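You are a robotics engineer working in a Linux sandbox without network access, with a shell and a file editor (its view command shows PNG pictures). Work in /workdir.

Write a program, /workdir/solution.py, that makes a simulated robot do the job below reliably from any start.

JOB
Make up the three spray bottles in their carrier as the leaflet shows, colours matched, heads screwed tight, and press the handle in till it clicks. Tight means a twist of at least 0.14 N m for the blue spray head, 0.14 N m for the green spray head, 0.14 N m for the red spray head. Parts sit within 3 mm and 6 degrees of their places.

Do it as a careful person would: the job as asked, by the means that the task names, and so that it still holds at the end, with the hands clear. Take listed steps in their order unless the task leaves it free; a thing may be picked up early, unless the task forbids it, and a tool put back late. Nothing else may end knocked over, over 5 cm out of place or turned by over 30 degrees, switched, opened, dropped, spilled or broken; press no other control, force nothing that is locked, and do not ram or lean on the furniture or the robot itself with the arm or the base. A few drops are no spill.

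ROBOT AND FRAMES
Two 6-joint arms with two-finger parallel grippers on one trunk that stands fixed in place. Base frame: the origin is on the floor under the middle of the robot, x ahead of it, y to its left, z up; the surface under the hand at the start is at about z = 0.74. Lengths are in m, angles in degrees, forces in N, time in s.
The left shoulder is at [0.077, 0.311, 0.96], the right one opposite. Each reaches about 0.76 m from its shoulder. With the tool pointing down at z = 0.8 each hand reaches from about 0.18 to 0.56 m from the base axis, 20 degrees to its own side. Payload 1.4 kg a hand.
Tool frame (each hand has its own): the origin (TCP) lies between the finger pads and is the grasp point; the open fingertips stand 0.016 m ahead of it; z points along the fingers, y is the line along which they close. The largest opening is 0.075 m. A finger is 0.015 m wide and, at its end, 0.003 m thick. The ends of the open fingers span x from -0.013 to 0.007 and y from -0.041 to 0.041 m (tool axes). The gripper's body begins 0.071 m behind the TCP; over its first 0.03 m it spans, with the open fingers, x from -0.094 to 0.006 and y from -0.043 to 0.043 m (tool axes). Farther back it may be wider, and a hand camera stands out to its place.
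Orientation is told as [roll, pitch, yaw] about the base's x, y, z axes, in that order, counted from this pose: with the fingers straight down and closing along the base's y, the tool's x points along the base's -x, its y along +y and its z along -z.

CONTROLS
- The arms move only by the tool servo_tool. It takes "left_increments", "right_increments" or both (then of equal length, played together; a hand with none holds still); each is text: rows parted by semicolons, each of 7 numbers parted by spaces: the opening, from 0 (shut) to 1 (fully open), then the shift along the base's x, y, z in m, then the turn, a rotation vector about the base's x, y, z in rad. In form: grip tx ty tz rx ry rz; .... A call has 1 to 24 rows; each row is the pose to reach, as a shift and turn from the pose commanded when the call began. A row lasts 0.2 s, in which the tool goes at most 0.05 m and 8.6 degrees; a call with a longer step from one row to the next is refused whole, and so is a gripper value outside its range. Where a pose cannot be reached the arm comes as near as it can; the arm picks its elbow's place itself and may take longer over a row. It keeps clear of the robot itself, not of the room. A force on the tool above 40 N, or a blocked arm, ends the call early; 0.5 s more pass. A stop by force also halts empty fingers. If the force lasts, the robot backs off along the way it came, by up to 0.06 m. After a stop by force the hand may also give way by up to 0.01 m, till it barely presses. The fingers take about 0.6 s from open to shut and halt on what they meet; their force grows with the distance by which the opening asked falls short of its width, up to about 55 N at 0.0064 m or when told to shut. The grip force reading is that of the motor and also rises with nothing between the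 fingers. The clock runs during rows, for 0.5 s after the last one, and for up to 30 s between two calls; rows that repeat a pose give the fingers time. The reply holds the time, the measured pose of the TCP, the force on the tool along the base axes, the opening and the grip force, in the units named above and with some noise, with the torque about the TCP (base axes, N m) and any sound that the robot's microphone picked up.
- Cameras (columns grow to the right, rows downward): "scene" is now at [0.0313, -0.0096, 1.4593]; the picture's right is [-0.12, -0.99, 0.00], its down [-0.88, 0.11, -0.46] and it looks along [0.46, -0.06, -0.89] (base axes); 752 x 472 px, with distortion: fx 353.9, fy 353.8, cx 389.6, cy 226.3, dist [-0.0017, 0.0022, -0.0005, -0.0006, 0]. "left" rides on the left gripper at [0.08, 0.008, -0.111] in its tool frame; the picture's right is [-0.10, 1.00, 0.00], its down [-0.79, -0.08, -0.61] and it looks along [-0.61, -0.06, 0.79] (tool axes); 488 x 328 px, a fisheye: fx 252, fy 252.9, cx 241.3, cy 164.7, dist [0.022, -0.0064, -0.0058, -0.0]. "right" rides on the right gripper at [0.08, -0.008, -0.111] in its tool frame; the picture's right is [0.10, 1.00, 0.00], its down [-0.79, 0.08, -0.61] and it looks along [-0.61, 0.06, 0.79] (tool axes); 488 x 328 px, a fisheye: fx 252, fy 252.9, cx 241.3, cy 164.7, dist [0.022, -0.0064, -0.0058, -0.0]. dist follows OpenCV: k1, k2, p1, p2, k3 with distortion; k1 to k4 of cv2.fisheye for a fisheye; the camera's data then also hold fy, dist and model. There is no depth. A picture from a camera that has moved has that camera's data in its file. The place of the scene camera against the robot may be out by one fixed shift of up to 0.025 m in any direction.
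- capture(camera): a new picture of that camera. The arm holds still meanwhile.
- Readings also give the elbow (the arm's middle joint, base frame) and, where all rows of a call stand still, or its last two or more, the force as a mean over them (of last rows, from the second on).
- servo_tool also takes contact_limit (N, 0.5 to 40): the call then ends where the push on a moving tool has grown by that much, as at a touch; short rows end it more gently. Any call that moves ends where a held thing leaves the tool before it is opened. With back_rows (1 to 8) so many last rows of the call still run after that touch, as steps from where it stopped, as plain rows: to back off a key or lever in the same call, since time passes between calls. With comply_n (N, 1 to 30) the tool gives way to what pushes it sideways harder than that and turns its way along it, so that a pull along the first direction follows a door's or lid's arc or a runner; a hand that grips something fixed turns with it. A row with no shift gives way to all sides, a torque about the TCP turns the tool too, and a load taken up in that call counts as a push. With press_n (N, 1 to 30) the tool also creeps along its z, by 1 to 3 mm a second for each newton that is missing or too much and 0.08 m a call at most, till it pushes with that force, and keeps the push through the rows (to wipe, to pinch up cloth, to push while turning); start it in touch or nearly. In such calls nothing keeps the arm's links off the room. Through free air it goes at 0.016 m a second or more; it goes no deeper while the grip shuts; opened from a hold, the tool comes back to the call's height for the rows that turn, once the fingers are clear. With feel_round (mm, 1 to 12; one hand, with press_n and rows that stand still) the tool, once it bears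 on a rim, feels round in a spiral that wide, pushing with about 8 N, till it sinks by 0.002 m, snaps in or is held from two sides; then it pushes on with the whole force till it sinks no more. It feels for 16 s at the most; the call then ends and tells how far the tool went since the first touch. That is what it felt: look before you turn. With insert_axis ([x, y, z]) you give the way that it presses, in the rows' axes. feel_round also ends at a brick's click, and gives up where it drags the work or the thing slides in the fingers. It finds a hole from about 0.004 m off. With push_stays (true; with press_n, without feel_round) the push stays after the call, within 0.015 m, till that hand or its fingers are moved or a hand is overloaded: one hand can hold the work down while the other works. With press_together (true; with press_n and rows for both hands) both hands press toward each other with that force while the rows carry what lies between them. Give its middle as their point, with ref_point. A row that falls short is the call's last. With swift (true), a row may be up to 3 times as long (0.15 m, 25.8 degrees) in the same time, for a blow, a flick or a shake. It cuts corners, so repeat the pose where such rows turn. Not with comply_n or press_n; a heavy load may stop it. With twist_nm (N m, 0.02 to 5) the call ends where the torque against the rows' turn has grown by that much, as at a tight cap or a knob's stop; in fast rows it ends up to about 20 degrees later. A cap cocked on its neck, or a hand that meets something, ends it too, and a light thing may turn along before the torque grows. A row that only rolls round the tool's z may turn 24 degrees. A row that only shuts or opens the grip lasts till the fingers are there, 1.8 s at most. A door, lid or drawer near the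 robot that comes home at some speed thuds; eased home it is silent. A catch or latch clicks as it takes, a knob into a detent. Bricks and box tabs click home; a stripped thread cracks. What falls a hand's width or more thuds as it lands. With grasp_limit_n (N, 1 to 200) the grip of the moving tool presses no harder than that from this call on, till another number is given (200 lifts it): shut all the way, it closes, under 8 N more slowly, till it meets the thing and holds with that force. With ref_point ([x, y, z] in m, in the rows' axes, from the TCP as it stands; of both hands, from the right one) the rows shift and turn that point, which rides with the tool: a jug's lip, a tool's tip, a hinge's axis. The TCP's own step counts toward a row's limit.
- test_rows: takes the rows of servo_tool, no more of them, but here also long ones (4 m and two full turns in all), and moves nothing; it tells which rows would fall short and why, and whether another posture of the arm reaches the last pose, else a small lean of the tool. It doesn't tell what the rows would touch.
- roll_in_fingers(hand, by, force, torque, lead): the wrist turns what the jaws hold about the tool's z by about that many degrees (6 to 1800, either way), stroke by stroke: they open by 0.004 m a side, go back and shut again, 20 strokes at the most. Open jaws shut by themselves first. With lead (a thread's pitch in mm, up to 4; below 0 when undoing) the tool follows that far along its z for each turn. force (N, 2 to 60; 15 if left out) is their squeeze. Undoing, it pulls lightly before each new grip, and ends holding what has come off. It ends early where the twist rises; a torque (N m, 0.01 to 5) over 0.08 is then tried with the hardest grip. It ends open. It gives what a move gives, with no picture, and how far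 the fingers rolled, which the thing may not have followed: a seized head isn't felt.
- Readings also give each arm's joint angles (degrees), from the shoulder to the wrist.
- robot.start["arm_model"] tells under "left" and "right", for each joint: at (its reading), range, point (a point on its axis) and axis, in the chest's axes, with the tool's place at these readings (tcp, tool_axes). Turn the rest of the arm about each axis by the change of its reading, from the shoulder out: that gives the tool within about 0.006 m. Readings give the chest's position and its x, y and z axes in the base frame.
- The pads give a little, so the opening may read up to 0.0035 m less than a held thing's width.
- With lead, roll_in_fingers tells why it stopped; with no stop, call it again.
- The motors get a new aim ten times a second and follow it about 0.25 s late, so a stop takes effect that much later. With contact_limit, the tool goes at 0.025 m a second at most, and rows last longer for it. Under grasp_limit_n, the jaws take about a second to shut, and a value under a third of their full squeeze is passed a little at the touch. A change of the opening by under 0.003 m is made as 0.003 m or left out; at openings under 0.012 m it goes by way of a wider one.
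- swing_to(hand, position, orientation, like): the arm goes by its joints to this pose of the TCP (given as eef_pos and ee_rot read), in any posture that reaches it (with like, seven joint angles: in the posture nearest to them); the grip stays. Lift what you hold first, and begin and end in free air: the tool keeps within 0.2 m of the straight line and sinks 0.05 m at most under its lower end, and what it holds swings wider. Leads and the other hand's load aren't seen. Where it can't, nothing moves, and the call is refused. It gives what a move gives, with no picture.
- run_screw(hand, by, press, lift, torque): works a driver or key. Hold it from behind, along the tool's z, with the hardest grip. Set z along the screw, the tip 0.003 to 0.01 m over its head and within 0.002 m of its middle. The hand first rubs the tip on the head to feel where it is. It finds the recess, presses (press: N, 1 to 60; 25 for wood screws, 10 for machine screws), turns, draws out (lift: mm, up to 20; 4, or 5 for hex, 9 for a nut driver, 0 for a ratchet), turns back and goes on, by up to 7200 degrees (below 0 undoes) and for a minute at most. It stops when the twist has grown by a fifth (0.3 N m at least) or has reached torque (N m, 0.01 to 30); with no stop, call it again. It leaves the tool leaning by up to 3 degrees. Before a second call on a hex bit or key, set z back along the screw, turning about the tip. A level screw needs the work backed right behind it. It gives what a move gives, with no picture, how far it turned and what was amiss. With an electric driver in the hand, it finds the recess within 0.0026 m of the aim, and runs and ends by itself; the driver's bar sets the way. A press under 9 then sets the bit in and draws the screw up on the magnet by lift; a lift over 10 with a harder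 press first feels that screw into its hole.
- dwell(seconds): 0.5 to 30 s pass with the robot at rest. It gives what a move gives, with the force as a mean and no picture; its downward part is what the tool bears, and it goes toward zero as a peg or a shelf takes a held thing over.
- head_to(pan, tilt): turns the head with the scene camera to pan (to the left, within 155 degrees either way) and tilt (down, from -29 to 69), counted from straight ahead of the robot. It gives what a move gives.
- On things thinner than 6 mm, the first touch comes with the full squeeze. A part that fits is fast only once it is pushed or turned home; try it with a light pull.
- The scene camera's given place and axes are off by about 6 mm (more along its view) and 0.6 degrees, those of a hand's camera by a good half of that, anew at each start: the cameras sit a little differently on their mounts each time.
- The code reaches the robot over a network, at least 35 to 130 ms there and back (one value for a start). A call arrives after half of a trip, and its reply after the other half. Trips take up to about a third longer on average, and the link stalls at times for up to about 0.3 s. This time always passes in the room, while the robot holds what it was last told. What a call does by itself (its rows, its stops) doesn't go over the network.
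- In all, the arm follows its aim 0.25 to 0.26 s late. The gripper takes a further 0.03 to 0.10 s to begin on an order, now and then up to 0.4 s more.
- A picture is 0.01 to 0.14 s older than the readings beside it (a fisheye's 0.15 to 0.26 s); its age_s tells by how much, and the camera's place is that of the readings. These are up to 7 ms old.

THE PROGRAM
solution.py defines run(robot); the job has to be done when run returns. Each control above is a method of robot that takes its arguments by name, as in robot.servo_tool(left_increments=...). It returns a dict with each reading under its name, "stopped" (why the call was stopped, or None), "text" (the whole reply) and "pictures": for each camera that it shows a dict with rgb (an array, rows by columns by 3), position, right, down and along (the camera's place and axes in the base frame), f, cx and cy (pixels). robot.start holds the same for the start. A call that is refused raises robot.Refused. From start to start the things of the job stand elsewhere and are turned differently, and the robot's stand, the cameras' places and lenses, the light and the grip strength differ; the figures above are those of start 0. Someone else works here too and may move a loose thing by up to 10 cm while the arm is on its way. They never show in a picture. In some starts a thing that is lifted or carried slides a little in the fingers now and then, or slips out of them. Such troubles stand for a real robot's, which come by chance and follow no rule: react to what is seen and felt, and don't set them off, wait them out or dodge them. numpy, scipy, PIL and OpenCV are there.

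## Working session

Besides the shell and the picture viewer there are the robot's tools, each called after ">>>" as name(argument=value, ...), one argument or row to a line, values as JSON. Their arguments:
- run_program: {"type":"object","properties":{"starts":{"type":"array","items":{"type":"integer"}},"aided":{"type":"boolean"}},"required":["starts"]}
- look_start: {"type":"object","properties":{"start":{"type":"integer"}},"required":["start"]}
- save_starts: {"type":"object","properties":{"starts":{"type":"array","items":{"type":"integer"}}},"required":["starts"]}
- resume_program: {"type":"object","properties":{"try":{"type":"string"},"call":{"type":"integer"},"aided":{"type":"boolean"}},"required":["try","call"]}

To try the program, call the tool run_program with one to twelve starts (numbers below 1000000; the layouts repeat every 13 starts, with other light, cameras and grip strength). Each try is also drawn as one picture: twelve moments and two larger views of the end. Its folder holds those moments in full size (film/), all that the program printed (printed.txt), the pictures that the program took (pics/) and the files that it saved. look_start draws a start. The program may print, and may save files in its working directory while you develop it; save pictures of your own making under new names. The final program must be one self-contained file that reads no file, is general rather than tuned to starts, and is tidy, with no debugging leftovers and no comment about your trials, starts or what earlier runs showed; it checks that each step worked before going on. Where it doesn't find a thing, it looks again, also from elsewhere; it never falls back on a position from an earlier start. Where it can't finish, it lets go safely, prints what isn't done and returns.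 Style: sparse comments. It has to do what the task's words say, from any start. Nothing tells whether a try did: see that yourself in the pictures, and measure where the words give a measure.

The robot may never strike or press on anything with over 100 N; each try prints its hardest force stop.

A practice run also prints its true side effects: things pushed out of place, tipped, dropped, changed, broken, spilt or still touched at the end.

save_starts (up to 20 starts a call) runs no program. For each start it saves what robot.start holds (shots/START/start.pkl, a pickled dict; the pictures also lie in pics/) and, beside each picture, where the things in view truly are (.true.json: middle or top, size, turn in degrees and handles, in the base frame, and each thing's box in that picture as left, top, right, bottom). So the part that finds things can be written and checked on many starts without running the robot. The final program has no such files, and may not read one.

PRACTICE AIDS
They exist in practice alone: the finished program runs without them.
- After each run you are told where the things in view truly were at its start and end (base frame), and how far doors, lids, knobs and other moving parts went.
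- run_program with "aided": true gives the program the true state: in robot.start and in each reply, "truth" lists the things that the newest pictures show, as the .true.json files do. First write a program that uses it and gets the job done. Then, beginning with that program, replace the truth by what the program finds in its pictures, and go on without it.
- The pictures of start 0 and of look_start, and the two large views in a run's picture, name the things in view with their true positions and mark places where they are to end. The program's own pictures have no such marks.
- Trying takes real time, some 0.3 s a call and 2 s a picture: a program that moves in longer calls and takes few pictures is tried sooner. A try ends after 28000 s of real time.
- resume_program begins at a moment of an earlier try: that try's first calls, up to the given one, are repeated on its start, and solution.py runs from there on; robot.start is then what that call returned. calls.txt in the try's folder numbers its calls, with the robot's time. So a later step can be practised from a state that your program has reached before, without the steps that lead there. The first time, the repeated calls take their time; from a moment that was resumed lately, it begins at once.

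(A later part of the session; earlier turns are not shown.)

```bash
cd /workdir/runs/049_start64; ls | head -20; grep -n "=====\|PRINT\|!!" log.txt | head -80
```

```text
calls.pkl
calls.txt
ck.pkl
film
film.png
fits.pkl
log.txt
pics
printed.txt
solution.py
6:  66  117.4  ===== advance blue bottle carrier
32:  78  162.7  ===== advance blue bottle carrier
67: 114  213.3  PRINT Trying again: the blue bottle does not go in.
68: 114  213.3  ===== recover
71: 119  222.2  ===== advance blue bottle carrier
90: 137  250.2  ===== advance red bottle carrier
113: 151  284.5  ===== advance red bottle carrier
128: 165  307.0  ===== advance green bottle carrier
150: 181  344.3  ===== advance green bottle carrier
168: 198  372.1  ===== advance blue ring blue bottle
185: 213  409.5  ===== advance blue ring blue bottle
206: 229  437.4  ===== advance red ring red bottle
233: 246  471.8  ===== advance red ring red bottle
262: 273  518.2  ===== advance green ring green bottle
280: 290  554.4  ===== advance green ring green bottle
302: 307  581.0  ===== advance dip tube 1 blue bottle
322: 323  621.4  ===== advance dip tube 1 blue bottle
342: 343  657.1  ===== advance dip tube 2 red bottle
361: 357  691.3  ===== advance dip tube 2 red bottle
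379: 374  722.6  ===== advance dip tube 3 green bottle
399: 389  755.0  ===== advance dip tube 3 green bottle
419: 409  791.2    !! servo_tool {'stopped': "stopped in row 13 (left hand): the force on the tool changed by as much as was asked; the commanded pose now lies on the row's line, as far along as the tool got", 'stopped in row 13 (left hand)': "the force on the tool changed by as much as was asked; the commanded pose now lies on the
434: 423  811.4    !! servo_tool {'stopped': "stopped in row 7 (left hand): the force on the tool changed by as much as was asked; the commanded pose now lies on the row's line, as far along as the tool got", 'stopped in row 7 (left hand)': "the force on the tool changed by as much as was asked; the commanded pose now lies on the r
443: 431  823.4    !! servo_tool {'stopped': "stopped in row 5 (left hand): the force on the tool changed by as much as was asked; the commanded pose now lies on the row's line, as far along as the tool got", 'stopped in row 5 (left hand)': "the force on the tool changed by as much as was asked; the commanded pose now lies on the r
450: 436  831.0  PRINT Trying again: the dip tube 3 does not go in.
451: 436  831.0  ===== recover
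454: 441  839.8  ===== advance dip tube 3 green bottle
567: 553 1073.2  PRINT Trying again: the dip tube 3 does not go in.
568: 553 1073.2  ===== recover
571: 558 1082.5  ===== advance dip tube 3 green bottle
627: 622 1178.4    !! servo_tool {'stopped': "stopped in row 12 (left hand): the force on the tool changed by as much as was asked; the commanded pose now lies on the row's line, as far along as the tool got", 'stopped in row 12 (left hand)': "the force on the tool changed by as much as was asked; the commanded pose now lies on the
636: 630 1194.0    !! servo_tool {'stopped': "stopped in row 12 (left hand): the force on the tool changed by as much as was asked; the commanded pose now lies on the row's line, as far along as the tool got", 'stopped in row 12 (left hand)': "the force on the tool changed by as much as was asked; the commanded pose now lies on the
643: 636 1207.3    !! servo_tool {'stopped': "stopped in row 11 (left hand): the force on the tool changed by as much as was asked; the commanded pose now lies on the row's line, as far along as the tool got", 'stopped in row 11 (left hand)': "the force on the tool changed by as much as was asked; the commanded pose now lies on the
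651: 643 1222.0    !! servo_tool {'stopped': "stopped in row 12 (left hand): the force on the tool changed by as much as was asked; the commanded pose now lies on the row's line, as far along as the tool got", 'stopped in row 12 (left hand)': "the force on the tool changed by as much as was asked; the commanded pose now lies on the
659: 650 1236.7    !! servo_tool {'stopped': "stopped in row 12 (left hand): the force on the tool changed by as much as was asked; the commanded pose now lies on the row's line, as far along as the tool got", 'stopped in row 12 (left hand)': "the force on the tool changed by as much as was asked; the commanded pose now lies on the
668: 658 1252.5    !! servo_tool {'stopped': "stopped in row 12 (left hand): the force on the tool changed by as much as was asked; the commanded pose now lies on the row's line, as far along as the tool got", 'stopped in row 12 (left hand)': "the force on the tool changed by as much as was asked; the commanded pose now lies on the
677: 666 1268.5    !! servo_tool {'stopped': "stopped in row 12 (left hand): the force on the tool changed by as much as was asked; the commanded pose now lies on the row's line, as far along as the tool got", 'stopped in row 12 (left hand)': "the force on the tool changed by as much as was asked; the commanded pose now lies on the
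685: 673 1283.1    !! servo_tool {'stopped': "stopped in row 12 (left hand): the force on the tool changed by as much as was asked; the commanded pose now lies on the row's line, as far along as the tool got", 'stopped in row 12 (left hand)': "the force on the tool changed by as much as was asked; the commanded pose now lies on the
691: 678 1295.6    !! servo_tool {'stopped': "stopped in row 12 (left hand): the force on the tool changed by as much as was asked; the commanded pose now lies on the row's line, as far along as the tool got", 'stopped in row 12 (left hand)': "the force on the tool changed by as much as was asked; the commanded pose now lies on the
696: 681 1301.1  PRINT Trying again: the dip tube 3 does not go in.
697: 681 1301.1  ===== recover
708: 692 1324.6  ===== advance dip tube 3 green bottle
728: 707 1352.8  ===== advance dip tube 3 green bottle
759: 740 1423.8    !! servo_tool {'stopped': "stopped in row 11 (left hand): the force on the tool changed by as much as was asked; the commanded pose now lies on the row's line, as far along as the tool got", 'stopped in row 11 (left hand)': "the force on the tool changed by as much as was asked; the commanded pose now lies on the
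764: 743 1429.3  PRINT Trying again: the dip tube 3 does not go in.
765: 743 1429.3  ===== recover
768: 748 1437.7  ===== advance dip tube 3 green bottle
824: 805 1524.5    !! servo_tool {'stopped': "stopped in row 9 (left hand): the force on the tool changed by as much as was asked; the commanded pose now lies on the row's line, as far along as the tool got", 'stopped in row 9 (left hand)': "the force on the tool changed by as much as was asked; the commanded pose now lies on the r
833: 813 1540.0    !! servo_tool {'stopped': "stopped in row 11 (left hand): the force on the tool changed by as much as was asked; the commanded pose now lies on the row's line, as far along as the tool got", 'stopped in row 11 (left hand)': "the force on the tool changed by as much as was asked; the commanded pose now lies on the
839: 818 1552.3    !! servo_tool {'stopped': "stopped in row 11 (left hand): the force on the tool changed by as much as was asked; the commanded pose now lies on the row's line, as far along as the tool got", 'stopped in row 11 (left hand)': "the force on the tool changed by as much as was asked; the commanded pose now lies on the
848: 826 1568.2    !! servo_tool {'stopped': "stopped in row 11 (left hand): the force on the tool changed by as much as was asked; the commanded pose now lies on the row's line, as far along as the tool got", 'stopped in row 11 (left hand)': "the force on the tool changed by as much as was asked; the commanded pose now lies on the
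857: 834 1584.0    !! servo_tool {'stopped': "stopped in row 11 (left hand): the force on the tool changed by as much as was asked; the commanded pose now lies on the row's line, as far along as the tool got", 'stopped in row 11 (left hand)': "the force on the tool changed by as much as was asked; the commanded pose now lies on the
863: 839 1596.2    !! servo_tool {'stopped': "stopped in row 11 (left hand): the force on the tool changed by as much as was asked; the commanded pose now lies on the row's line, as far along as the tool got", 'stopped in row 11 (left hand)': "the force on the tool changed by as much as was asked; the commanded pose now lies on the
871: 846 1610.8    !! servo_tool {'stopped': "stopped in row 11 (left hand): the force on the tool changed by as much as was asked; the commanded pose now lies on the row's line, as far along as the tool got", 'stopped in row 11 (left hand)': "the force on the tool changed by as much as was asked; the commanded pose now lies on the
877: 851 1623.1    !! servo_tool {'stopped': "stopped in row 12 (left hand): the force on the tool changed by as much as was asked; the commanded pose now lies on the row's line, as far along as the tool got", 'stopped in row 12 (left hand)': "the force on the tool changed by as much as was asked; the commanded pose now lies on the
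881: 853 1627.4  PRINT Trying again: the dip tube 3 does not go in.
882: 853 1627.4  ===== recover
885: 858 1637.5  ===== advance dip tube 3 green bottle
904: 873 1666.5  PRINT Trying again: the left hand cannot reach that far.
905: 873 1666.5  ===== recover
916: 884 1688.3  ===== advance dip tube 3 green bottle
936: 899 1716.4    !! servo_tool {'stopped': 'stopped in row 6 (left hand): the held thing left the tool; the commanded pose is now the measured one', 'stopped in row 6 (left hand)': 'the held thing left the tool; the commanded pose is now the measured one'}
938: 899 1716.4  PRINT Trying again: the dip tube 3 could not be lifted: stopped in row 6 (left hand): the held thing left the tool; the commanded pose is now the measured one.
939: 899 1716.4  ===== recover
942: 903 1721.2  ===== advance dip tube 3 green bottle
970: 920 1753.4  ===== advance dip tube 3 green bottle
1015: 970 1826.3  PRINT Left for later: the left arm is held up.
1017: 970 1826.3   ===== recover
1022: 976 1837.8     !! servo_tool {'stopped': 'stopped in row 12 (left hand): the held thing left the tool; the commanded pose is now the measured one', 'heard': 'thud', 'stopped in row 12 (left hand)': 'the held thing left the tool; the commanded pose is now the measured one'}
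1023: 976 1837.8   PRINT Trying again: the left arm stopped on its way: stopped in row 12 (left hand): the held thing left the tool; the commanded pose is now the measured one.
1024: 976 1837.8   ===== recover
1027: 980 1843.2  ===== advance dip tube 3 green bottle
1055: 996 1876.0  ===== advance dip tube 3 green bottle
1088:1030 1937.0    !! servo_tool {'stopped': "stopped in row 10 (left hand): the force on the tool changed by as much as was asked; the commanded pose now lies on the row's line, as far along as the tool got", 'stopped in row 10 (left hand)': "the force on the tool changed by as much as was asked; the commanded pose now lies on the
1097:1038 1952.3    !! servo_tool {'stopped': "stopped in row 9 (left hand): the force on the tool changed by as much as was asked; the commanded pose now lies on the row's line, as far along as the tool got", 'stopped in row 9 (left hand)': "the force on the tool changed by as much as was asked; the commanded pose now lies on the r
1106:1046 1967.6    !! servo_tool {'stopped': "stopped in row 10 (left hand): the force on the tool changed by as much as was asked; the commanded pose now lies on the row's line, as far along as the tool got", 'stopped in row 10 (left hand)': "the force on the tool changed by as much as was asked; the commanded pose now lies on the
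1115:1054 1982.9    !! servo_tool {'stopped': "stopped in row 9 (left hand): the force on the tool changed by as much as was asked; the commanded pose now lies on the row's line, as far along as the tool got", 'stopped in row 9 (left hand)': "the force on the tool changed by as much as was asked; the commanded pose now lies on the r
1120:1057 1988.0  PRINT Trying again: the dip tube 3 does not go in.
1121:1057 1988.0  ===== recover
1124:1062 1995.5  ===== advance dip tube 3 green bottle
```

```bash
cd /workdir/dev; cat src/80_handling.py
```

```text
# ---------------------------------------------------------------- taking and placing

GRIP_FORCES = {'bottle': 25, 'ring': 18, 'tube': 20, 'head': 40, 'handle': 45}
# For each kind: its seated height in the frame of what takes it; and over that, the heights at which it
# hovers, may first touch and is let go.
SEATS = {'bottle': (0, .052, .035, .0005), 'ring': (.105, .04, .028, .007), 'tube': (.011, .135, .122, .0015),
         'head': (.123, .037, .0125, -.001), 'handle': (.011, .045, .029, .004)}
PECKS = [(0, 0), *((radius * math.cos(a * DEG), radius * math.sin(a * DEG))
                   for radius, angles in ((1, (0, 120, 240, 60, 180, 300)), (1.8, (30, 150, 270, 90, 210, 330)))
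                   for a in angles)]


def seat_pose(thing, seat):
    return seat.pose @ (WELLS[thing.colour] if thing.kind == 'bottle' else shift(z=SEATS[thing.kind][0]))


def turned_like(place, pose):
    """The pose at a place, with the turn about z and the side up that another pose has."""
    local = inv(place) @ pose
    return place @ rz(bearing(local[:3, 0])) @ (np.eye(4) if local[2, 2] > 0 else OTHER_FACE)


class Handling(Survey):
    """Takes parts, passes them on and sets them in their places."""

    def __init__(self, robot):
        super().__init__(robot)
        self.failed = []

    def grudges(self, thing, arm):
        """Extra cost of the grasps that are like those that have failed on a part where it is."""
        poses = GRASPS[thing.kind].poses
        return sum(2.0 * (norm(poses[:, :3, 2] - grip[:3, 2]) < .3) for was, place, by, grip in self.failed
                   if was is thing and by is arm and (self.holder(thing) or norm(place - thing.centre) < .015))

    def held_guess(self, arm, pitch=0):
        tool = arm.pose
        return Guess(arm.held, tool @ ry(pitch) @ arm.hold, spread((3, .6, 3), (3, 7, 3)), tool)

    def seat_guess(self, seat):
        sigma = spread((6, 6, 2), (.3, .3, 3)) if seat is self.carrier else spread((4, 4, 2), (1.5, 1.5, .5))
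        return Guess(seat, seat.pose, sigma)

    def measure_hold(self, arm, views, seat=None):
        """Finds how a part sits in the fingers, and with it where its seat is."""
        best = None
        for pitch in (0, -18, 18, -40, 40):
            guesses = [self.held_guess(arm, pitch)] + ([self.seat_guess(seat)] if seat else [])
            fit(guesses, views, self.known(), .006 if best is None else .015, (7, 5, 4, 3, 2, 2, 2))
            if best is None or guesses[0].score > best[0].score + .03:
                best = guesses
            if best[0].score > .65:
                break
        for guess in best:
            if not guess.borne_out:
                raise Trouble(f'the {guess.thing.name} is not seen where it should be')
        for guess in best:
            self.note(guess)

    def confirm(self, arm, thing, views):
        """Looks once more at a part that the hand is about to take."""
        sigma = spread((2.5, 2.5, 1.2), (.5, .5, 6)) if thing.seat else spread(2.5, 1.5)
        view = self.snap(arm)
        outline = self.outline(thing, view)
        if outline.share > .3 and outline.match(.007)[0] < .3 * outline.trust:
            raise Trouble(f'the {thing.name} has moved')
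        for earlier in views:
            earlier.noise = OTHER_VIEW_NOISE
        guess = fit([Guess(thing, thing.pose, sigma, shift(*thing.centre))], [view, *views], self.known(), .005)[0]
        self.note(guess)

    def close_in(self, arm, thing, index, views=(), force=None, upright=False):
        """Brings a hand round a part and shuts it."""
        grasps = GRASPS[thing.kind]

        def grip():
            return (turned_like(shift(*thing.pose[:3, 3]), thing.pose) if upright else thing.pose) @ grasps.poses[index]

        self.failed.append((thing, thing.centre, arm, grasps.poses[index]))
        self.go(arm, arm.solve(grip() @ APPROACH[-1]), grasps.opening[index])
        self.confirm(arm, thing, views)
        self.settle(arm, grip() @ APPROACH[-1], tolerance=.003)
        touched = self.slide(arm, grip(), contact_limit=9)
        held_up = norm((arm.pose - grip())[:3, 3]) > (.004 if touched else .008)
        if not held_up:
            if not touched:
                self.settle(arm, grip(), tolerance=.001)
            self.set_jaws(arm, 0, force or GRIP_FORCES[thing.kind])
        if held_up or not -.005 < arm.opening - grasps.width[index] < .004:
            self.let_go(arm, grasps.opening[index])
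            raise Trouble(f'the {arm.side} hand did not get hold of the {thing.name}')
        self.failed.pop()
        giver = self.holder(thing)
        if giver:
            giver.held = None
        arm.held, arm.grasp, arm.mishaps = thing, index, 0
        arm.hold = shift(y=-(inv(arm.pose) @ grip())[1, 3]) @ inv(arm.pose) @ grip() @ inv(grasps.closed[index])

    def let_go(self, arm, opening=None):
        opening, tool = opening or GRASPS[arm.held.kind].opening[arm.grasp], arm.pose
        arm.held = None
        self.set_jaws(arm, opening)
        self.withdraw(arm, tool)

    def pick(self, arm, thing, index, views):
        self.park(self.other(arm))
        self.close_in(arm, thing, index, views)
        thing.rested.append(thing.pose)
        stop = self.slide(arm, shift(z=LIFTS[thing.kind]) @ arm.pose, rest=4)
        if stop:
            raise Trouble(f'the {thing.name} could not be lifted: {stop}')
        self.measure_hold(arm, [self.snap(arm)])

    def drag(self, arm, thing, tool, pull, views):
        grip, thing.drags = inv(thing.pose) @ tool, thing.drags + 1
        self.park(self.other(arm))
        self.set_jaws(arm, 0)
        self.go(arm, arm.solve(shift(z=.04) @ tool), 0)
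        self.confirm(arm, thing, views)
        tool = thing.pose @ grip
        self.settle(arm, shift(z=.02) @ tool, tolerance=.001)
        self.slide(arm, tool, contact_limit=5)
        self.slide(arm, shift(*pull - [0, 0, .004]) @ tool, contact_limit=8)
        thing.pose = shift(*(arm.pose - tool)[:2, 3] * .8) @ thing.pose
        self.slide(arm, shift(z=.04) @ arm.pose)

    def observe(self, arm, points, count, skipped, avoid=()):
        """Views of a held part from its own hand and from the other one."""
        views = []
        for _ in range(count):
            views += filter(None, [self.look(self.other(arm), points, views, skipped, avoid)])
        for view in views:
            view.noise = OTHER_VIEW_NOISE
        return [self.snap(arm), *views]

    def hand_over(self, giver, tool, index):
        thing, taker, width = giver.held, self.other(giver), giver.opening
        self.park(taker)
        self.go(giver, giver.solve(tool))
        views = self.observe(giver, marks(thing), 1, [thing])
        self.measure_hold(giver, views)
        grasps = GRASPS[thing.kind]
        taking = thing.pose @ grasps.poses[index] @ APPROACH
        if rate(taker, taking[None], grasps.opening[index], self.resting())[0] == np.inf:
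            return
        self.close_in(taker, thing, index, views)
        self.let_go(giver, min(width + .014, FULL_OPENING))
        self.park(giver)
        self.measure_hold(taker, [self.snap(taker)])

    def put_down(self, arm, path):
        self.park(self.other(arm))
        self.go(arm, arm.solve(path[0] @ inv(arm.hold)))
        with suppress(Trouble):
            self.measure_hold(arm, [self.snap(arm)])
        self.slide(arm, shift(z=.008) @ path[-1] @ inv(arm.hold), contact_limit=10)
        self.slide(arm, shift(z=-.002) @ path[-1] @ inv(arm.hold), contact_limit=4)
        self.let_go(arm)

    def insert(self, arm, seat, path):
        """Lines a held part up over its seat and lowers it in."""
        thing = arm.held
        _, hover, touch, last = SEATS[thing.kind]

        def at(height, aside=(0, 0)):
            return turned_like(seat_pose(thing, seat) @ shift(*aside, height), path[-1])

        def height():
            return (inv(at(0)) @ thing.pose)[2, 3] * np.sign(path[-1][2, 2])

        def bring(pose, tolerance):
            self.settle(arm, pose @ inv(arm.hold), pose[:3, 3], tolerance)

        self.park(self.other(arm))
        self.go(arm, arm.solve(path[0] @ inv(arm.hold)))
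        bring(at(hover), .002)
        self.heard = ''
        tools = arm.solve(at(last) @ inv(arm.hold) @ APPROACH[[0, 2]])
        avoid = [arm.balls(q, arm.opening + .015) for q in tools if np.isfinite(q).all()]
        points = apply(at(0), box((-.008, .008), (-.008, .008), (touch + .003, hover + .006)))
        for _ in range(3):
            views = self.observe(arm, points, 2, [thing, *seat.riders * (seat.kind == 'bottle')], avoid)
            self.measure_hold(arm, views, seat)
            miss = twist_of(inv(at(hover)) @ thing.pose)
            if norm(miss[:2]) < .006 and norm(miss[3:5]) < 4 * DEG:
                break
            bring(at(hover), .001)
        for peck in PECKS[:13 if thing.kind == 'handle' or arm.mishaps else 4]:
            aside = np.array(peck) * (.0008 if thing.kind == 'handle' else .0015)
            bring(at(touch + .004, aside), .0005)
            self.slide(arm, at(touch - .007, aside) @ inv(arm.hold), .15, contact_limit=6)
            if height() < touch - .0035:
                self.slide(arm, at(last) @ inv(arm.hold), .3, contact_limit=7)
                if height() < last + .005:
                    return
            self.slide(arm, at(touch + .006, aside) @ inv(arm.hold))
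        bring(at(hover), .002)
        raise Trouble(f'the {thing.name} does not go in')

    def check_seated(self, thing, seat, views):
        """Whether a part that was let go sits in its place; if so it rides with its seat from now on."""
        place = turned_like(seat_pose(thing, seat), thing.pose)
        sigma = spread(4, (5, 5, 5 if thing.kind in ('head', 'handle') else .5))
        trials = [fit([Guess(thing, pose, sigma), self.seat_guess(seat)], views, self.known(), .004)
                  for pose in (place, thing.pose)]
        guess, under = max(trials, key=lambda trial: trial[0].score)
        if not guess.borne_out:
            return False
        if under.borne_out:
            self.note(under)
        self.note(guess)
        miss = twist_of(inv(turned_like(seat_pose(thing, seat), thing.pose)) @ thing.pose)
        if norm(miss[:2]) > .005 or not -.009 < miss[2] < .004 or norm(miss[3:5]) > 7 * DEG:
            return False
        thing.seat = seat
        seat.riders.append(thing)
        return True
```

```bash
cd /workdir/dev; cat src/90_job.py
```

```text
# ---------------------------------------------------------------- the job

TIGHT = .14
THREAD_TURN, THREAD_PITCH, THREAD_DROP = 550, .004, .006
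LIGHT_PUSH, FIRM_PUSH = 6, 27
# How far from a shoulder a place may be for easy work, for turning a head, for placing a part and for grasping one.
EASY_REACH, TURNING_REACH, PLACING_REACH, GRASPING_REACH = .47, .54, .63, .68
TRAILING = .17  # the length of pull over which the carrier swings in behind a bottle


class Job(Handling):
    last_arm = None

    def entries(self, thing, seat):
        """Poses of a part on its way in, for each turn in which it may go in, and a cost for each."""
        _, hover, _, last = SEATS[thing.kind]
        ways = shift(z=[hover, (hover + last) / 2, last])[None]
        if thing.kind == 'handle':
            gaps = np.array([30, 150, 270]) * DEG
            sides = np.r_[shift(.11 * np.cos(gaps), .11 * np.sin(gaps), hover), shift(z=[.19])]
            ways = np.concatenate([sides[:, None], ways.repeat(4, 0)], 1)
        turns = STATIONS['ring'] if thing.kind == 'ring' else SPINS
        paths = (seat_pose(thing, seat) @ ways[:, None] @ turns[:, None]).reshape(-1, *ways.shape[1:])
        near = self.resting(thing, seat, self.carrier, *seat.riders * (seat.kind == 'bottle'))
        near = [t for t in near if t.name not in FLOORS]
        paths = paths[clearance(moved(paths, skin_balls(thing)), near).min(1) > .003]
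        if thing.kind == 'handle':
            return paths, abs(wrap(2 * (bearing(paths[:, -1, :3, 0]) - bearing(seat.pose[:3, 0])))) / 200
        if thing.kind == 'head':
            outward = bearing((self.carrier.pose @ WELLS[thing.colour] - self.carrier.pose)[:3, 3])
            return paths, (bearing(paths[:, -1, :3, 0]) - outward - THREAD_TURN - 35) % 360 / 300
        return paths, np.zeros(len(paths))

    def plan_pick(self, thing, seat, improvising=()):
        for arm in improvising:
            GRASPS[thing.kind].improvise(arm, thing, self.resting(thing))
        plan = Plan(self, thing, *self.entries(thing, seat))
        for deep in (False, True):
            cost, arm, index = plan.pick(thing.pose, deep)
            if cost < np.inf:
                return partial(self.pick, arm, thing, index)
        return None

    def plan_drag(self, thing, beyond, tries):
        arm = min(self.arms, key=lambda arm: norm(thing.centre - arm.base))
        low = thing.centre[2] < BOARD_TOP + .035
        if low and thing.drags < tries and norm((thing.centre - arm.base)[:2]) > beyond:
            cost, *details = best_hook(arm, thing, self.resting(thing), self.bench)
            if cost < np.inf:
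                return partial(self.drag, arm, thing, *details)
        return None

    def fetch(self, thing, seat, views):
        """Picks a part up or, if no grasp gets at it, draws it nearer."""
        step = (self.plan_pick(thing, seat) or self.plan_drag(thing, GRASPING_REACH, 3)
                or self.plan_pick(thing, seat, self.arms) or self.plan_drag(thing, 0, 6))
        if not step:
            raise NoWay(f'the {thing.name} is out of reach')
        step(views)

    def advance(self, thing, seat):
        """One step that brings a part nearer to its seat."""
        arm = self.holder(thing)
        if arm is None:
            self.refresh()
            place = seat_pose(thing, seat)
            fallen_in = [turned_like(place, pose) for pose in thing.lost[:1] if norm((pose - place)[:2, 3]) < .02]
            views = self.locate(thing, *fallen_in)
            if norm((thing.pose - seat_pose(thing, seat))[:3, 3]) > .02 or not self.check_seated(thing, seat, views):
                self.fetch(thing, seat, views)
            return
        plan = Plan(self, thing, *self.entries(thing, seat))
        cost, action, *details = plan.onward(arm, inv(arm.hold), arm.grasp, deep=True)
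        if cost == np.inf:
            raise NoWay(f'there is no way on for the {thing.name}')
        if action == 'hand over':
            return self.hand_over(arm, *details)
        if action == 'put down':
            return self.put_down(arm, *details)
        self.insert(arm, seat, *details)
        self.let_go(arm)
        views = [self.snap(arm), self.snap(self.other(arm))]
        views[1].noise = OTHER_VIEW_NOISE
        if not (self.check_seated(thing, seat, views) or self.check_seated(thing, seat, self.close_views(thing, seat))):
            raise Trouble(f'the {thing.name} does not sit right')

    def set_down(self, arm):
        for height in (0, .012, .025, .04):
            cost, _, *details = Plan(self, arm.held).put_down(arm, inv(arm.hold), arm.grasp, lambda rest: 0, 4, height)
            if cost < np.inf:
                return self.put_down(arm, *details)
        raise NoWay(f'there is no place to set the {arm.held.name} down')

    def reach(self, carrier_poses):
        """How far the farthest well is from the shoulder that is nearer to it."""
        wells = apply(carrier_poses, np.array(list(WELLS.values()))[:, :3, 3])[..., :2]
        return np.min([norm(wells - arm.base[:2]) for arm in self.arms], 0).max(-1)

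    def towed(self, pin, pull):
        """How the carrier moves as it trails a bottle at pin that is pulled."""
        askew = wrap(bearing(pin - self.carrier.pose[:3, 3]) - bearing(pull))
        angle = 2 * np.arctan(np.tan(askew * DEG / 2) * np.exp(-norm(pull) / TRAILING)) / DEG - askew
        return shift(*(pin + pull).T) @ rz(angle) @ shift(*-pin)

    def plan_haul(self):
        """The (arm, bottle, grasp, pull) by which the carrier may best be drawn nearer, if there is one."""
        carrier, grasps, options = self.carrier, GRASPS['bottle'], []
        fixed = self.resting(carrier, *carrier.load)
        body = np.vstack([moved(t.pose, skin_balls(t)) for t in (carrier, *carrier.load)
                          if t.kind in ('carrier', 'head')])
        for bottle, way in product((t for t in carrier.riders if t.kind == 'bottle'), range(90, 271, 10)):
            pulls = np.arange(0, .27, .015)[:, None] * rz(way)[:3, 0]
            moves = self.towed(bottle.pose[:3, 3], pulls)
            room = clearance(moved(moves, body), split_floors(fixed)[1], .06)
            depth = (inv(self.bench) @ moves @ carrier.pose)[:, 0, 3]
            clear = np.cumprod((room > min(.012, room[0] - .002)) & (depth > min(-.17, depth[0] - .002)))
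            gain = self.reach(carrier.pose) - np.maximum(self.reach(moves @ carrier.pose), EASY_REACH)
            cost = np.where(clear * gain > .02, norm(pulls) * 8 - gain * 100 - room * 40, np.inf)
            options += [(cost[i], bottle, pulls[i], moves[i]) for i in cheapest(cost, 1)]
        best, takings = NO_WAY, {}
        for (cost, bottle, pull, move), arm in product(sorted(options, key=lambda option: option[0])[:16], self.arms):
            if cost < best[0] and not arm.held:
                tools = (bottle.pose @ grasps.poses)[:, None] @ APPROACH
                if (arm, bottle) not in takings:
                    takings[arm, bottle] = (rate(arm, tools, grasps.opening, self.resting(bottle))
                                            + self.grudges(bottle, arm))
                able = cheapest(takings[arm, bottle], 150)
                arrived = [Thing(t.name, t.kind, t.shape, pose=move @ t.pose) for t in (carrier, *carrier.load)
                           if t not in (bottle, *bottle.load)]
                ways = shift(*np.outer(pull, np.linspace(0, 1, 6))) @ tools[able, :1]
                total = cost + takings[arm, bottle][able] + np.maximum(
                    rate(arm, ways, grasps.opening[able], fixed),
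                    rate(arm, shift(*pull) @ tools[able], grasps.opening[able], fixed + arrived))
                best = best_of(best, *((total[i], arm, bottle, able[i], pull) for i in cheapest(total, 1)))
        return best[1:] if best[0] < np.inf else None

    def haul(self, arm, bottle, index, pull):
        self.park(self.other(arm))
        self.close_in(arm, bottle, index)
        before, start = bottle.pose, arm.pose
        try:
            self.tow(arm, pull)
        finally:
            bottle.pose = before
            self.carrier.move(self.towed(before[:3, 3], (arm.pose - start)[:3, 3] * [1, 1, 0]) @ self.carrier.pose)
            bottle.move(turned_like(bottle.pose, before))
            self.carrier_moved = True
            self.let_go(arm)
        self.park(arm)
        self.track_carrier(self.snap())
        self.measure_carrier()
        self.inspect(bottle)

    def plan_stroke(self, thing, angle, tilt_cost):
        """The (cost, arm, grasp, angle) of the best stroke toward turning an upright part by an angle."""
        grasps, best = GRASPS[thing.kind], NO_WAY
        obstacles, pose = self.resting(thing), turned_like(shift(*thing.pose[:3, 3]), thing.pose)
        angles = np.sign(angle) * np.unique(np.minimum(np.arange(0, 201, 10), abs(angle)))
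        for arm in self.arms:
            able = np.flatnonzero(grasps.firm)
            cost = rate(arm, (pose @ grasps.poses[able])[:, None] @ APPROACH, grasps.opening[able], obstacles)
            toll = (grasps.cost + tilt_cost * (1 + grasps.poses[:, 2, 2]) + self.grudges(thing, arm)
                    + (arm is not self.last_arm))
            for turned in angles[1:] if angle else angles:
                able, cost = able[np.isfinite(cost)], cost[np.isfinite(cost)]
                tools = (pose @ rz(turned) @ shift(z=-.002) @ grasps.poses[able])[:, None] @ APPROACH[[0, 2]]
                cost = np.maximum(cost, rate(arm, tools, grasps.opening[able], obstacles))
                if len(able):
                    total = cost + toll[able] - abs(turned) / 30 - 2 * (turned == angle)
                    best = best_of(best, (total.min(), arm, able[total.argmin()], turned))
        if best[0] == np.inf:
            raise NoWay(f'no hand can turn the {thing.name}')
        return best

    def stroke(self, arm, angle, force, **options):
        """Turns the held part about its upright axis while pressing it down. Returns whether the twist stopped it."""
        thing, tool, rest = arm.held, arm.pose, arm.q
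        axis, point = shift(*thing.pose[:3, 3]), arm.hold[:3, 3]
        angles = np.linspace(0, angle, 2 + int(abs(angle) / 4))
        leads = angles / 360 * THREAD_PITCH * (thing.kind == 'head')
        path = arm.solve(axis @ shift(z=leads) @ rz(angles) @ inv(axis) @ tool)
        if not (arm.freedom(path) > -1.5).all():
            raise Trouble(f'the {arm.side} hand cannot turn that far')
        stop = None
        for share in (.5, 1) if force > 10 else ():
            stop = stop or self.follow(arm, np.array([rest, rest]), rest=1, push=(force * share, point))
        stop = stop or self.follow(arm, path, .6, 3, push=(force, point) if force else None, **options)
        if force:
            self.follow(arm, np.array([arm.q if stop else path[-1]] * 2), push=(1, point))
        return 'torque' in (stop or '')

    def regrip(self, arm, thing, index):
        self.park(self.other(arm))
        self.close_in(arm, thing, index, force=200, upright=True)
        self.last_arm = arm

    def stand_up(self, thing, height):
        """Notes that a part which was let go stands upright in the carrier again."""
        place = self.carrier.pose @ (WELLS[thing.colour] if thing.kind == 'head' else np.eye(4))
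        thing.pose = turned_like(place @ shift(z=height), thing.pose)

    def inspect(self, thing):
        """Measures a seated part, its seat and the carrier in two close views. Returns its pose over its seat."""
        chain = [self.carrier] + [thing.seat] * (thing.seat is not self.carrier)
        views, best = self.close_views(thing, thing.seat), None
        for angle in sorted(range(-160, 181, 20), key=abs):
            guesses = [*map(self.seat_guess, chain), Guess(thing, thing.pose @ rz(angle), spread(4, (3, 3, 8)))]
            fit(guesses, views, self.known(), .008)
            if best is None or guesses[-1].score > best[-1].score + .05:
                best = guesses
            if best[-1].score > .62:
                break
        if not any(guess.borne_out for guess in best[:-1]):
            raise Trouble('the carrier is not seen in its place')
        if not best[-1].borne_out:
            thing.lose()
            raise Trouble(f'the {thing.name} has left its place')
        for guess in best:
            if guess.borne_out:
                self.note(guess)
        return inv(seat_pose(thing, thing.seat)) @ thing.pose

    def turn_head(self, head, angle, force, **options):
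        """One stroke on a head toward an angle. Returns whether the twist stopped it."""
        _, arm, index, angle = self.plan_stroke(head, angle, 3 if force > LIGHT_PUSH else 1)
        self.regrip(arm, head, index)
        before = bearing(head.pose[:3, 0])
        stalled = self.stroke(arm, angle, force, **options)
        head.turned -= angle + wrap(bearing(head.pose[:3, 0]) - before - angle)
        self.let_go(arm)
        self.stand_up(head, SEATS['head'][0] - THREAD_DROP * min(1, head.turned / THREAD_TURN))
        return stalled

    def screw_on(self, head):
        """One stroke toward a tight head: one that is down and has twice stood more than the twist asked."""
        left = THREAD_TURN - head.turned
        if left > 110:
            self.turn_head(head, 40 - left, LIGHT_PUSH)
            return
        if head.stalls < 2:
            force, twist = (FIRM_PUSH, TIGHT + .11) if left > -130 else (FIRM_PUSH + 6, TIGHT + .04)
            head.stalls = head.stalls + 1 if self.turn_head(head, -max(left, 0) - 45, force, twist_nm=twist) else 0
        if head.stalls >= 2 or left < -130:
            risen = self.inspect(head)[2, 3] + THREAD_DROP
            head.tight = head.stalls >= 2 and risen < .0027
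            if risen >= .0027:
                head.turned, head.stalls = THREAD_TURN * (1 - min(1, risen / THREAD_DROP)), 0
                self.turn_head(head, 60, LIGHT_PUSH)
                raise Trouble(f'the {head.name} has not gone down its thread')

    def off_outward(self, head):
        """How far a head has to turn clockwise for its nozzle to point outward; a little too far counts as below 0."""
        outward = bearing((self.carrier.pose @ WELLS[head.colour] - self.carrier.pose)[:3, 3])
        return (bearing(head.pose[:3, 0]) - outward + 25) % 360 - 25

    def point_outward(self, head):
        """One stroke that turns a tight head together with its bottle."""
        left = self.off_outward(head)
        self.turn_head(head, -left, 0, twist_nm=TIGHT if left > 0 else TIGHT / 2)
        if abs(self.off_outward(head)) < 4:
            self.inspect(head)

    def off_square(self):
        return wrap(2 * (bearing(self.carrier.pose[:3, 0]) - bearing(self.handle.pose[:3, 0]))) / 2

    def press_handle(self):
        """Turns the handle's bar toward the way that the leaflet shows and, once it is there, presses it home."""
        left = self.off_square()
        _, arm, index, angle = self.plan_stroke(self.handle, left, 2)
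        self.regrip(arm, self.handle, index)
        self.stroke(arm, angle + wrap(2 * (self.off_square() - left)) / 2, 0)
        if angle == left:
            rest, point = np.array([arm.q] * 2), apply(arm.hold, np.array([0, 0, .21]))[0]
            for force in (8, 14, 20, 26, 32, 37):
                stop = self.follow(arm, rest, rest=3, push=(force, point))
                self.handle.tight = 'snap' in self.heard
                if stop or self.handle.tight:
                    break
            self.follow(arm, np.array([arm.q] * 2) if stop else rest, push=(1, point))
        self.let_go(arm)
        self.stand_up(self.handle, SEATS['handle'][0])
        if angle == left and not self.handle.tight:
            raise Trouble('the handle did not click')

    def next_step(self, thing, seat):
        """The step that a part needs next, or None once it is done."""
        fastened = thing.kind in ('head', 'handle')
        if thing.kind != 'bottle' and not all(bottle.seat for bottle in self.bottles.values()):
            raise Setback('a bottle has left the carrier')
        if not thing.seat:
            step = partial(self.advance, thing, seat)
        elif fastened and not thing.tight:
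            step = partial(self.screw_on, thing) if thing.kind == 'head' else self.press_handle
        elif thing.kind == 'head' and abs(self.off_outward(thing)) > 4:
            step = partial(self.point_outward, thing)
        else:
            return None
        if self.reach(self.carrier.pose) > (TURNING_REACH if fastened else PLACING_REACH):
            plan = self.plan_haul()
            if plan:
                return partial(self.haul, *plan)
        return step

    def recover(self):
        """Takes stock after a step has failed."""
        self.call('dwell', seconds=.5)
        for arm in self.arms:
            if arm.held and arm.held.seat:
                self.let_go(arm)
            elif arm.held and arm.opening < max(.003, GRASPS[arm.held.kind].width[arm.grasp] - .005):
                arm.held.lose()
                arm.held = None
            arm.mishaps += 1
        self.check_carrier(self.snap())
        for arm in self.arms:
            if arm.held and arm.mishaps > 2:
                with suppress(NoWay):
                    self.set_down(arm)
        self.refresh()
        for bottle in self.bottles.values():
            if bottle.seat and self.missing(bottle, self.overview):
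                self.inspect(bottle)

    def persist(self, next_step, thing=None, doubtful=False):
        """Takes steps till there is none left, and takes stock after each one that fails."""
        patience = 8
        for _ in range(60):
            try:
                if doubtful:
                    self.recover()
                    if thing and thing.seat and thing.kind in ('head', 'handle'):
                        self.inspect(thing)
                    doubtful = False
                step = next_step()
                if step is None:
                    return
                step()
            except (Trouble, ValueError) as trouble:
                doubtful, patience = True, patience - (4 if isinstance(trouble, NoWay) else 1)
                if patience <= 0:
                    raise Trouble(trouble)
                print(f'Trying again: {trouble}.')
        raise Trouble('it took too many steps')

    def complete(self, thing, seat):
        self.persist(partial(self.next_step, thing, seat), thing, doubtful=thing.seat is not None)

    def fit_tube(self, bottle):
        tube = min(self.tubes, key=lambda tube: (tube.seat is not bottle, tube.seat is not None, len(tube.lost)))
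        self.complete(tube, bottle)
        bottle.shape = bottle_shape(bottle.colour, with_tube=True)

    def far_first(self, arm):
        return sorted(COLOURS, key=lambda colour: -norm((self.carrier.pose @ WELLS[colour])[:3, 3] - arm.base))

    def stages(self):
        """The leaflet's steps in their order, each as tasks whose order is free; then a last check."""
        left, right = self.arms
        yield [partial(self.complete, self.bottles[colour], self.carrier) for colour in self.far_first(left)]
        yield [partial(self.complete, self.rings[colour], self.bottles[colour]) for colour in self.far_first(left)]
        yield [partial(self.fit_tube, self.bottles[colour]) for colour in self.far_first(left)]
        heads = [partial(self.complete, self.heads[colour], self.bottles[colour]) for colour in self.far_first(right)]
        yield heads
        yield [partial(self.complete, self.handle, self.carrier)]
        yield heads

    def work_off(self, tasks):
        tasks, spare = list(tasks), len(tasks) + 1
        while tasks:
            task = tasks.pop(0)
            try:
                task()
            except Trouble as trouble:
                if not spare:
                    raise
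                print(f'Left for later: {trouble}.')
                tasks, spare = tasks + [task], spare - 1
                self.free_hands()

    def make_up(self):
        for _ in range(3):
            try:
                for tasks in self.stages():
                    self.work_off(tasks)
                return
            except Setback as setback:
                print(f'Going back: {setback}.')
                self.free_hands()

    def free_hands(self):
        """Sets down whatever is held and draws the arms back."""
        def next_step():
            steps = [partial(self.set_down, arm) for arm in self.arms if arm.held]
            steps += [partial(self.park, arm) for arm in self.arms if travel(arm.q, PARK) > 8]
            return steps[0] if steps else None

        self.persist(next_step, doubtful=any(arm.held for arm in self.arms))

    def undone(self):
        loose = [part for part in (*self.heads.values(), self.handle) if part.seat and not part.tight]
        return ([f'the {part.name} is not in its place' for part in self.parts if not part.seat]
                + [f'the {part.name} is not fast' for part in loose])


def run(robot):
    job = Job(robot)
    try:
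        job.prepare()
        try:
            job.make_up()
        finally:
            job.free_hands()
    except Trouble as trouble:
        print(f'Stopped: {trouble}.')
    undone = job.undone()
    print('Not done: ' + '; '.join(undone) + '.' if undone else 'Done.')
```

```bash
cd /workdir/runs/049_start64; sed -n 376,470p log.txt | cut -c1-260
```

```text
 374  722.6   fit check_seated dip tube 2 0.29/30 [ 0.8 -0.8 -1.8  0.8  0.5  0. ] | red bottle 0.43/73 [-0.7 -0.4  0.8 -0.4 -0.2 -0. ]
 374  722.6   fit check_seated dip tube 2 0.28/30 [ 0.2 -0.8 -4.4  0.7  0.1  0. ] | red bottle 0.39/73 [-0.6  0.1  1.  -0.4 -0.2 -0. ]
 374  722.6  check_seated True [-0.   1.2 -2.5  0.4  1.3 -0. ]
 374  722.6  ===== advance dip tube 3 green bottle
 374  722.6  refresh
 377  731.0  locate dip tube 3
 379  735.7   look L [-14.   8.   7.]
 381  740.1   look L [-11. -13.  -2.]
 381  740.1    fit sight dip tube 3 0.89/172 [-2.4 -1.4 -0.6 -0.8  1.8 -2.9]
 381  740.1    fit sight dip tube 3 0.89/172 [-2.4 -1.5 -0.5 -0.8  1.8 -3. ]
 381  740.1    fit sight dip tube 3 0.89/172 [-2.4 -1.5 -0.5 -0.8  1.8 -3. ]
 381  740.1   sight 0.89/172 at [625.4 195.6 822.3] lean 1
 381  740.1   fit locate label feeder 0.75/154 [-3.9 -0.2  1.3  0.4 -0.3  0.2]
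 381  740.1  pick (1.24,L,468) w12 t50{}
 381  740.1  pick L dip tube 3 468 ()
 383  744.1    fit confirm dip tube 3 0.85/249 [ 1.4  0.4 -0.3 -0.   0.   0.1]
 384  745.4    slide L miss [ 1.2  0.1  1.3 -0.1  0.1  0.4] F [-1.9  0.9  0. ] 
 385  748.4    slide L miss [-1.  -0.7  0.6 -0.  -0.2 -0.3] F [-1.9  0.2  0.1] CL
 386  749.6    slide L miss [ 0.1  0.3 -0.7 -0.  -0.   0.2] F [-1.6 -0.   0.3] 
 387  752.1    set_jaws (L,0,20) open 11.2
 387  752.1   close_in (L,dip tube 3) w12 t50 open 11.2
 388  755.0   slide L miss [ 1.2 -0.1 -1.4  0.   0.2 -0.2] F [ 0.4 -0.2 -0.9]  part [ 0.8 -0.  -1.4]
 389  755.0   fit measure_hold dip tube 3 0.84/78 [-1.5 -0.2  0.  -0.   1.2 -0.3]
 389  755.0  ===== advance dip tube 3 green bottle
 389  755.0  insert L green bottle
 392  763.8   look R [ -8. -20.   3.]
 394  767.2   look R [-19. -10.  -3.]
 395  767.2   fit measure_hold dip tube 3 0.77/254 [ 2.4 -1.6  0.  -1.3 -2.3 -0.5] | green bottle 0.40/152 [-1.2 -2.  -0.4  1.5  0.  -0. ]
 396  769.5   slide L miss [-0.1  1.1  1.   0.1  0.4  0.2] F [-1.9  1.8 -0.8]  part [-1.1  1.4  1. ]
 397  770.7   slide L miss [ 0.   0.1  0.4  0.   0.  -0.1] F [-1.7  1.5 -1.3]  part [0.  0.1 0.4]
 399  772.3   look R [-19. -10.  -3.]
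 401  776.4   look R [ -2. -21.   5.]
 402  776.4   fit measure_hold dip tube 3 0.63/196 [ 0.   0.4  0.2  0.7  0.5 -0.3] | green bottle 0.42/139 [-2.8 -0.6 -0.8 -0.2 -0.  -0. ]
 402  776.4   fit measure_hold dip tube 3 0.46/201 [ 1.3 -2.6 -1.6 -4.7 -3.5  0.1] | green bottle 0.45/136 [-0.4 -0.3 -1.2 -0.  -0.  -0. ]
 402  776.4   fit measure_hold dip tube 3 0.41/197 [ 2.3 -1.3  0.7  2.1  1.8 -0.4] | green bottle 0.47/133 [ 2.3  4.4 -1.6 -0.1  0.1 -0. ]
 402  776.4   fit measure_hold dip tube 3 0.38/159 [-1.6 -0.3 -1.1 -6.8 -6.  -0.6] | green bottle 0.46/138 [ 0.6  0.9 -0.3  0.1 -0.  -0. ]
 402  776.4   fit measure_hold dip tube 3 0.31/188 [10.  -7.1 -3.3 -3.3 -4.7 -0.8] | green bottle 0.47/134 [ 2.   3.8 -0.9 -0.3  0.2 -0. ]
 403  779.2   slide L miss [-0.2  0.9 -2.2  0.6  0.   0.3] F [ 2.1 -1.8  0.6]  part [-0.3  2.5 -2.2]
 404  780.4   slide L miss [ 0.9 -0.6  1.6 -0.2 -0.3 -0.2] F [-0.4  0.7  0.3]  part [ 1.6 -1.2  1.7]
 405  781.5   slide L miss [-0.8  0.4 -1.5 -0.1  0.4  0.2] F [ 1.6 -1.2  0.5]  part [-1.7  0.3 -1.5]
 406  782.7   slide L miss [-0.7 -0.1  1.3 -0.1 -0.1 -0.4] F [-1.8  1.4 -0.9]  part [-0.5 -0.5  1.3]
 407  783.8   slide L miss [ 1.  -0.1 -0.3  0.1  0.1  0. ] F [-1.8  1.2 -1. ]  part [ 0.8  0.1 -0.3]
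 408  785.6   slide L miss [ 0.2 -0.3  0.3  0.2  0.2 -0. ] F [ 0.9 -0.9  0.6] CL part [-0.2  0.3  0.3]
 409  791.2    !! servo_tool {'stopped': "stopped in row 13 (left hand): the force on the tool changed by as much as was asked; the commanded pose now lies on the row's line, as far along as the tool got", 'stopped in row 13 (left hand)': "the force on the too
 409  791.2   slide L miss [ 2.4 -2.6  8.7 -1.3 -1.5 -0.1] F [-0.5  0.4  3.4] CL part [ 6.1 -5.8  8.9]
 410  794.3   slide L miss [-0.6  2.2 -1.1  0.5  0.2  0.3] F [-1.5  1.2 -1.1]  part [-1.1  3.5 -1.7]
 411  795.5   slide L miss [ 0.4  0.1  0.3 -0.1 -0.1 -0.1] F [-2.   1.5 -1.1]  part [ 0.6 -0.   0.4]
 412  796.6   slide L miss [-0.2 -1.   0.8  0.  -0.   0.1] F [ 0.7 -0.6  0.1]  part [-0.1 -0.9  0.8]
 413  797.8   slide L miss [-0.8 -0.5 -2.   0.1  0.2 -0.3] F [-0.8  0.2 -0.7]  part [-1.2 -0.3 -2. ]
 414  799.0   slide L miss [ 0.5  1.3  1.1 -0.1  0.1  0. ] F [-1.7  1.5 -0.7]  part [0.3 1.1 1.1]
 415  800.1   slide L miss [ 0.3  0.1 -0.8  0.1  0.   0. ] F [-0.6  0.8 -0.1]  part [ 0.2  0.4 -0.8]
 416  802.1   slide L miss [ 2.3 -4.2  5.9 -1.2 -0.8  0. ] F [ 1.5 -0.9  3.5] CL part [ 4.3 -7.   6. ]
 417  803.6   slide L miss [-2.2  2.7 -5.3  0.7  0.6 -0. ] F [-1.5  1.4 -0.6]  part [-3.7  4.5 -5.3]
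 418  804.8   slide L miss [-0.8  1.  -1.4  0.2  0.4 -0.1] F [ 1.3 -1.2  0.7]  part [-1.7  1.3 -1.5]
 419  805.9   slide L miss [ 0.2 -0.1  1.5  0.   0.   0.1] F [-2.   1.6 -1.2]  part [ 0.1 -0.1  1.5]
 420  807.1   slide L miss [ 0.7 -0.4 -0.1 -0.1  0.1 -0.1] F [ 1.2 -1.1  0.6]  part [ 0.5 -0.7 -0.1]
 421  808.2   slide L miss [-0.6  0.2 -0.8  0.1  0.1  0. ] F [ 1.9 -1.5  0.8]  part [-0.9  0.5 -0.8]
 422  809.4   slide L miss [-0.7  0.6 -0.3  0.  -0.1  0. ] F [-1.   0.7 -0.9]  part [-0.5  0.6 -0.3]
 423  811.4    !! servo_tool {'stopped': "stopped in row 7 (left hand): the force on the tool changed by as much as was asked; the commanded pose now lies on the row's line, as far along as the tool got", 'stopped in row 7 (left hand)': "the force on the tool 
 423  811.4   slide L miss [ 3.7 -2.1  6.3 -0.9 -1.1  0.2] F [ 1.2 -1.2  1.9] CL part [ 6.4 -4.3  6.5]
 424  813.0   slide L miss [-0.3 -0.3 -1.   0.1  0.1 -0.2] F [-1.2  1.2 -0.9]  part [-0.5 -0.1 -1. ]
 425  814.1   slide L miss [ 0.3  0.2  0.2  0.  -0.   0.3] F [-0.7  0.7 -0.9]  part [0.4 0.4 0.2]
 426  815.3   slide L miss [-0.1  0.7 -1.7  0.1  0.2 -0. ] F [ 0.9 -0.8  0.6]  part [-0.6  1.1 -1.7]
 427  816.4   slide L miss [-0.7  0.1  1.7 -0.2 -0.2  0.1] F [-1.   1.4 -0.7]  part [-0.2 -0.3  1.7]
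 428  817.6   slide L miss [ 0.3 -0.7  2.6 -0.1 -0.1 -0.1] F [ 0.2 -0.1  0.4]  part [ 0.5 -0.9  2.6]
 429  818.8   slide L miss [-0.2  0.6 -3.3  0.4  0.4  0.2] F [ 1.5 -1.5  0.3]  part [-1.3  1.7 -3.3]
 430  820.5   slide L miss [-0.9 -0.2 -0.4  0.   0.2 -0.3] F [ 0.9 -0.7  0.2] CL part [-1.4 -0.2 -0.5]
 431  823.4    !! servo_tool {'stopped': "stopped in row 5 (left hand): the force on the tool changed by as much as was asked; the commanded pose now lies on the row's line, as far along as the tool got", 'stopped in row 5 (left hand)': "the force on the tool 
 431  823.4   slide L miss [ 13.8 -17.4  96.9  -5.4  -5.8  -0.3] F [-0.3 -0.3  0.2] CL part [ 28.2 -30.8  99. ]
 432  826.0   slide L miss [-0.5  2.6 -5.9  0.7  0.5 -0.1] F [-1.2  1.6 -1. ]  part [-1.8  4.2 -6. ]
 433  827.5   slide L miss [-1.1  0.8 -3.1  0.4  0.5  0.2] F [ 1.2 -0.8  0.2]  part [-2.3  1.7 -3.2]
 434  828.7   slide L miss [ 0.4 -0.8  3.1 -0.5 -0.5 -0. ] F [-1.4  1.8 -1.1]  part [ 1.6 -1.9  3.2]
 435  829.8   slide L miss [ 0.3  1.3 -1.7  0.4  0.4  0.3] F [ 1.8 -1.9  0.8]  part [-0.6  2.4 -1.7]
 436  831.0   slide L miss [-0.7 -1.   2.4 -0.1 -0.2 -0.2] F [-0.3  1.1 -0.1]  part [-0.1 -1.3  2.5]
 436  831.0  PRINT Trying again: the dip tube 3 does not go in.
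 436  831.0  ===== recover
 436  831.0  recover
 438  832.0   refresh
 441  839.8  ===== advance dip tube 3 green bottle
 441  839.8  insert L green bottle
 443  844.8   slide L miss [ 0.8 -1.5  2.7 -0.4 -0.4 -0.1] F [-0.7  1.  -0.6]  part [ 1.9 -2.6  2.8]
 444  845.9   slide L miss [-1.8  1.4 -2.2  0.3  0.4 -0. ] F [ 1.9 -1.8  1.1]  part [-2.8  2.2 -2.3]
 445  847.1   slide L miss [ 0.4 -0.4  1.2 -0.2 -0.2 -0.3] F [-1.6  1.4 -1.1]  part [ 0.8 -0.9  1.2]
 447  852.3   look R [ -0. -22.   3.]
 449  856.4   look R [-19. -10.  -3.]
 450  856.4   fit measure_hold dip tube 3 0.43/235 [-5.5  0.4  2.2 -2.2  1.2 -0.1] | green bottle 0.39/108 [ 4.6  4.2 -2.8 -0.3  0.8 -0. ]
 450  856.4   fit measure_hold dip tube 3 0.37/265 [-7.3  1.8  0.  -4.6 -1.6 -0.7] | green bottle 0.44/71 [ 8.5  4.1 -8.6 -0.3  0.8  0. ]
 450  856.4   fit measure_hold dip tube 3 0.61/227 [-8.   3.1  6.1  2.9  6.2  1.5] | green bottle 0.35/74 [  2.2   4.1 -12.   -1.    0.9  -0. ]
 450  856.4   fit measure_hold dip tube 3 0.26/191 [-1.1 -2.5 -3.6 -3.9 -2.5 -1.5] | green bottle 0.42/73 [ 8.   2.9 -7.3 -0.3  1.4  0. ]
 450  856.4   fit measure_hold dip tube 3 0.69/218 [  8.6 -10.1  -3.4  -7.7  -7.7   1.5] | green bottle 0.33/87 [  0.7   3.8 -11.6  -1.1   0.8  -0. ]
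 451  862.2   slide L miss [-0.2 -1.2 -1.8  0.1  0.4 -0. ] F [ 1.  -0.5 -0.3]  part [-1.1 -0.9 -1.8]
 452  863.3   slide L miss [-0.8 -0.1 -0.8 -0.1 -0.1  0.1] F [ 0.8 -1.3 -0.4]  part [-0.6 -0.2 -0.8]
 454  865.0   look R [-19. -10.  -3.]
 456  869.1   look R [ -2. -21.   5.]
 457  869.1   fit measure_hold dip tube 3 0.77/188 [ 2.8 -3.   0.4 -0.6 -0.1 -0.7] | green bottle 0.35/109 [ 3.4 -1.  -4.1  0.3  0.4  0. ]
```

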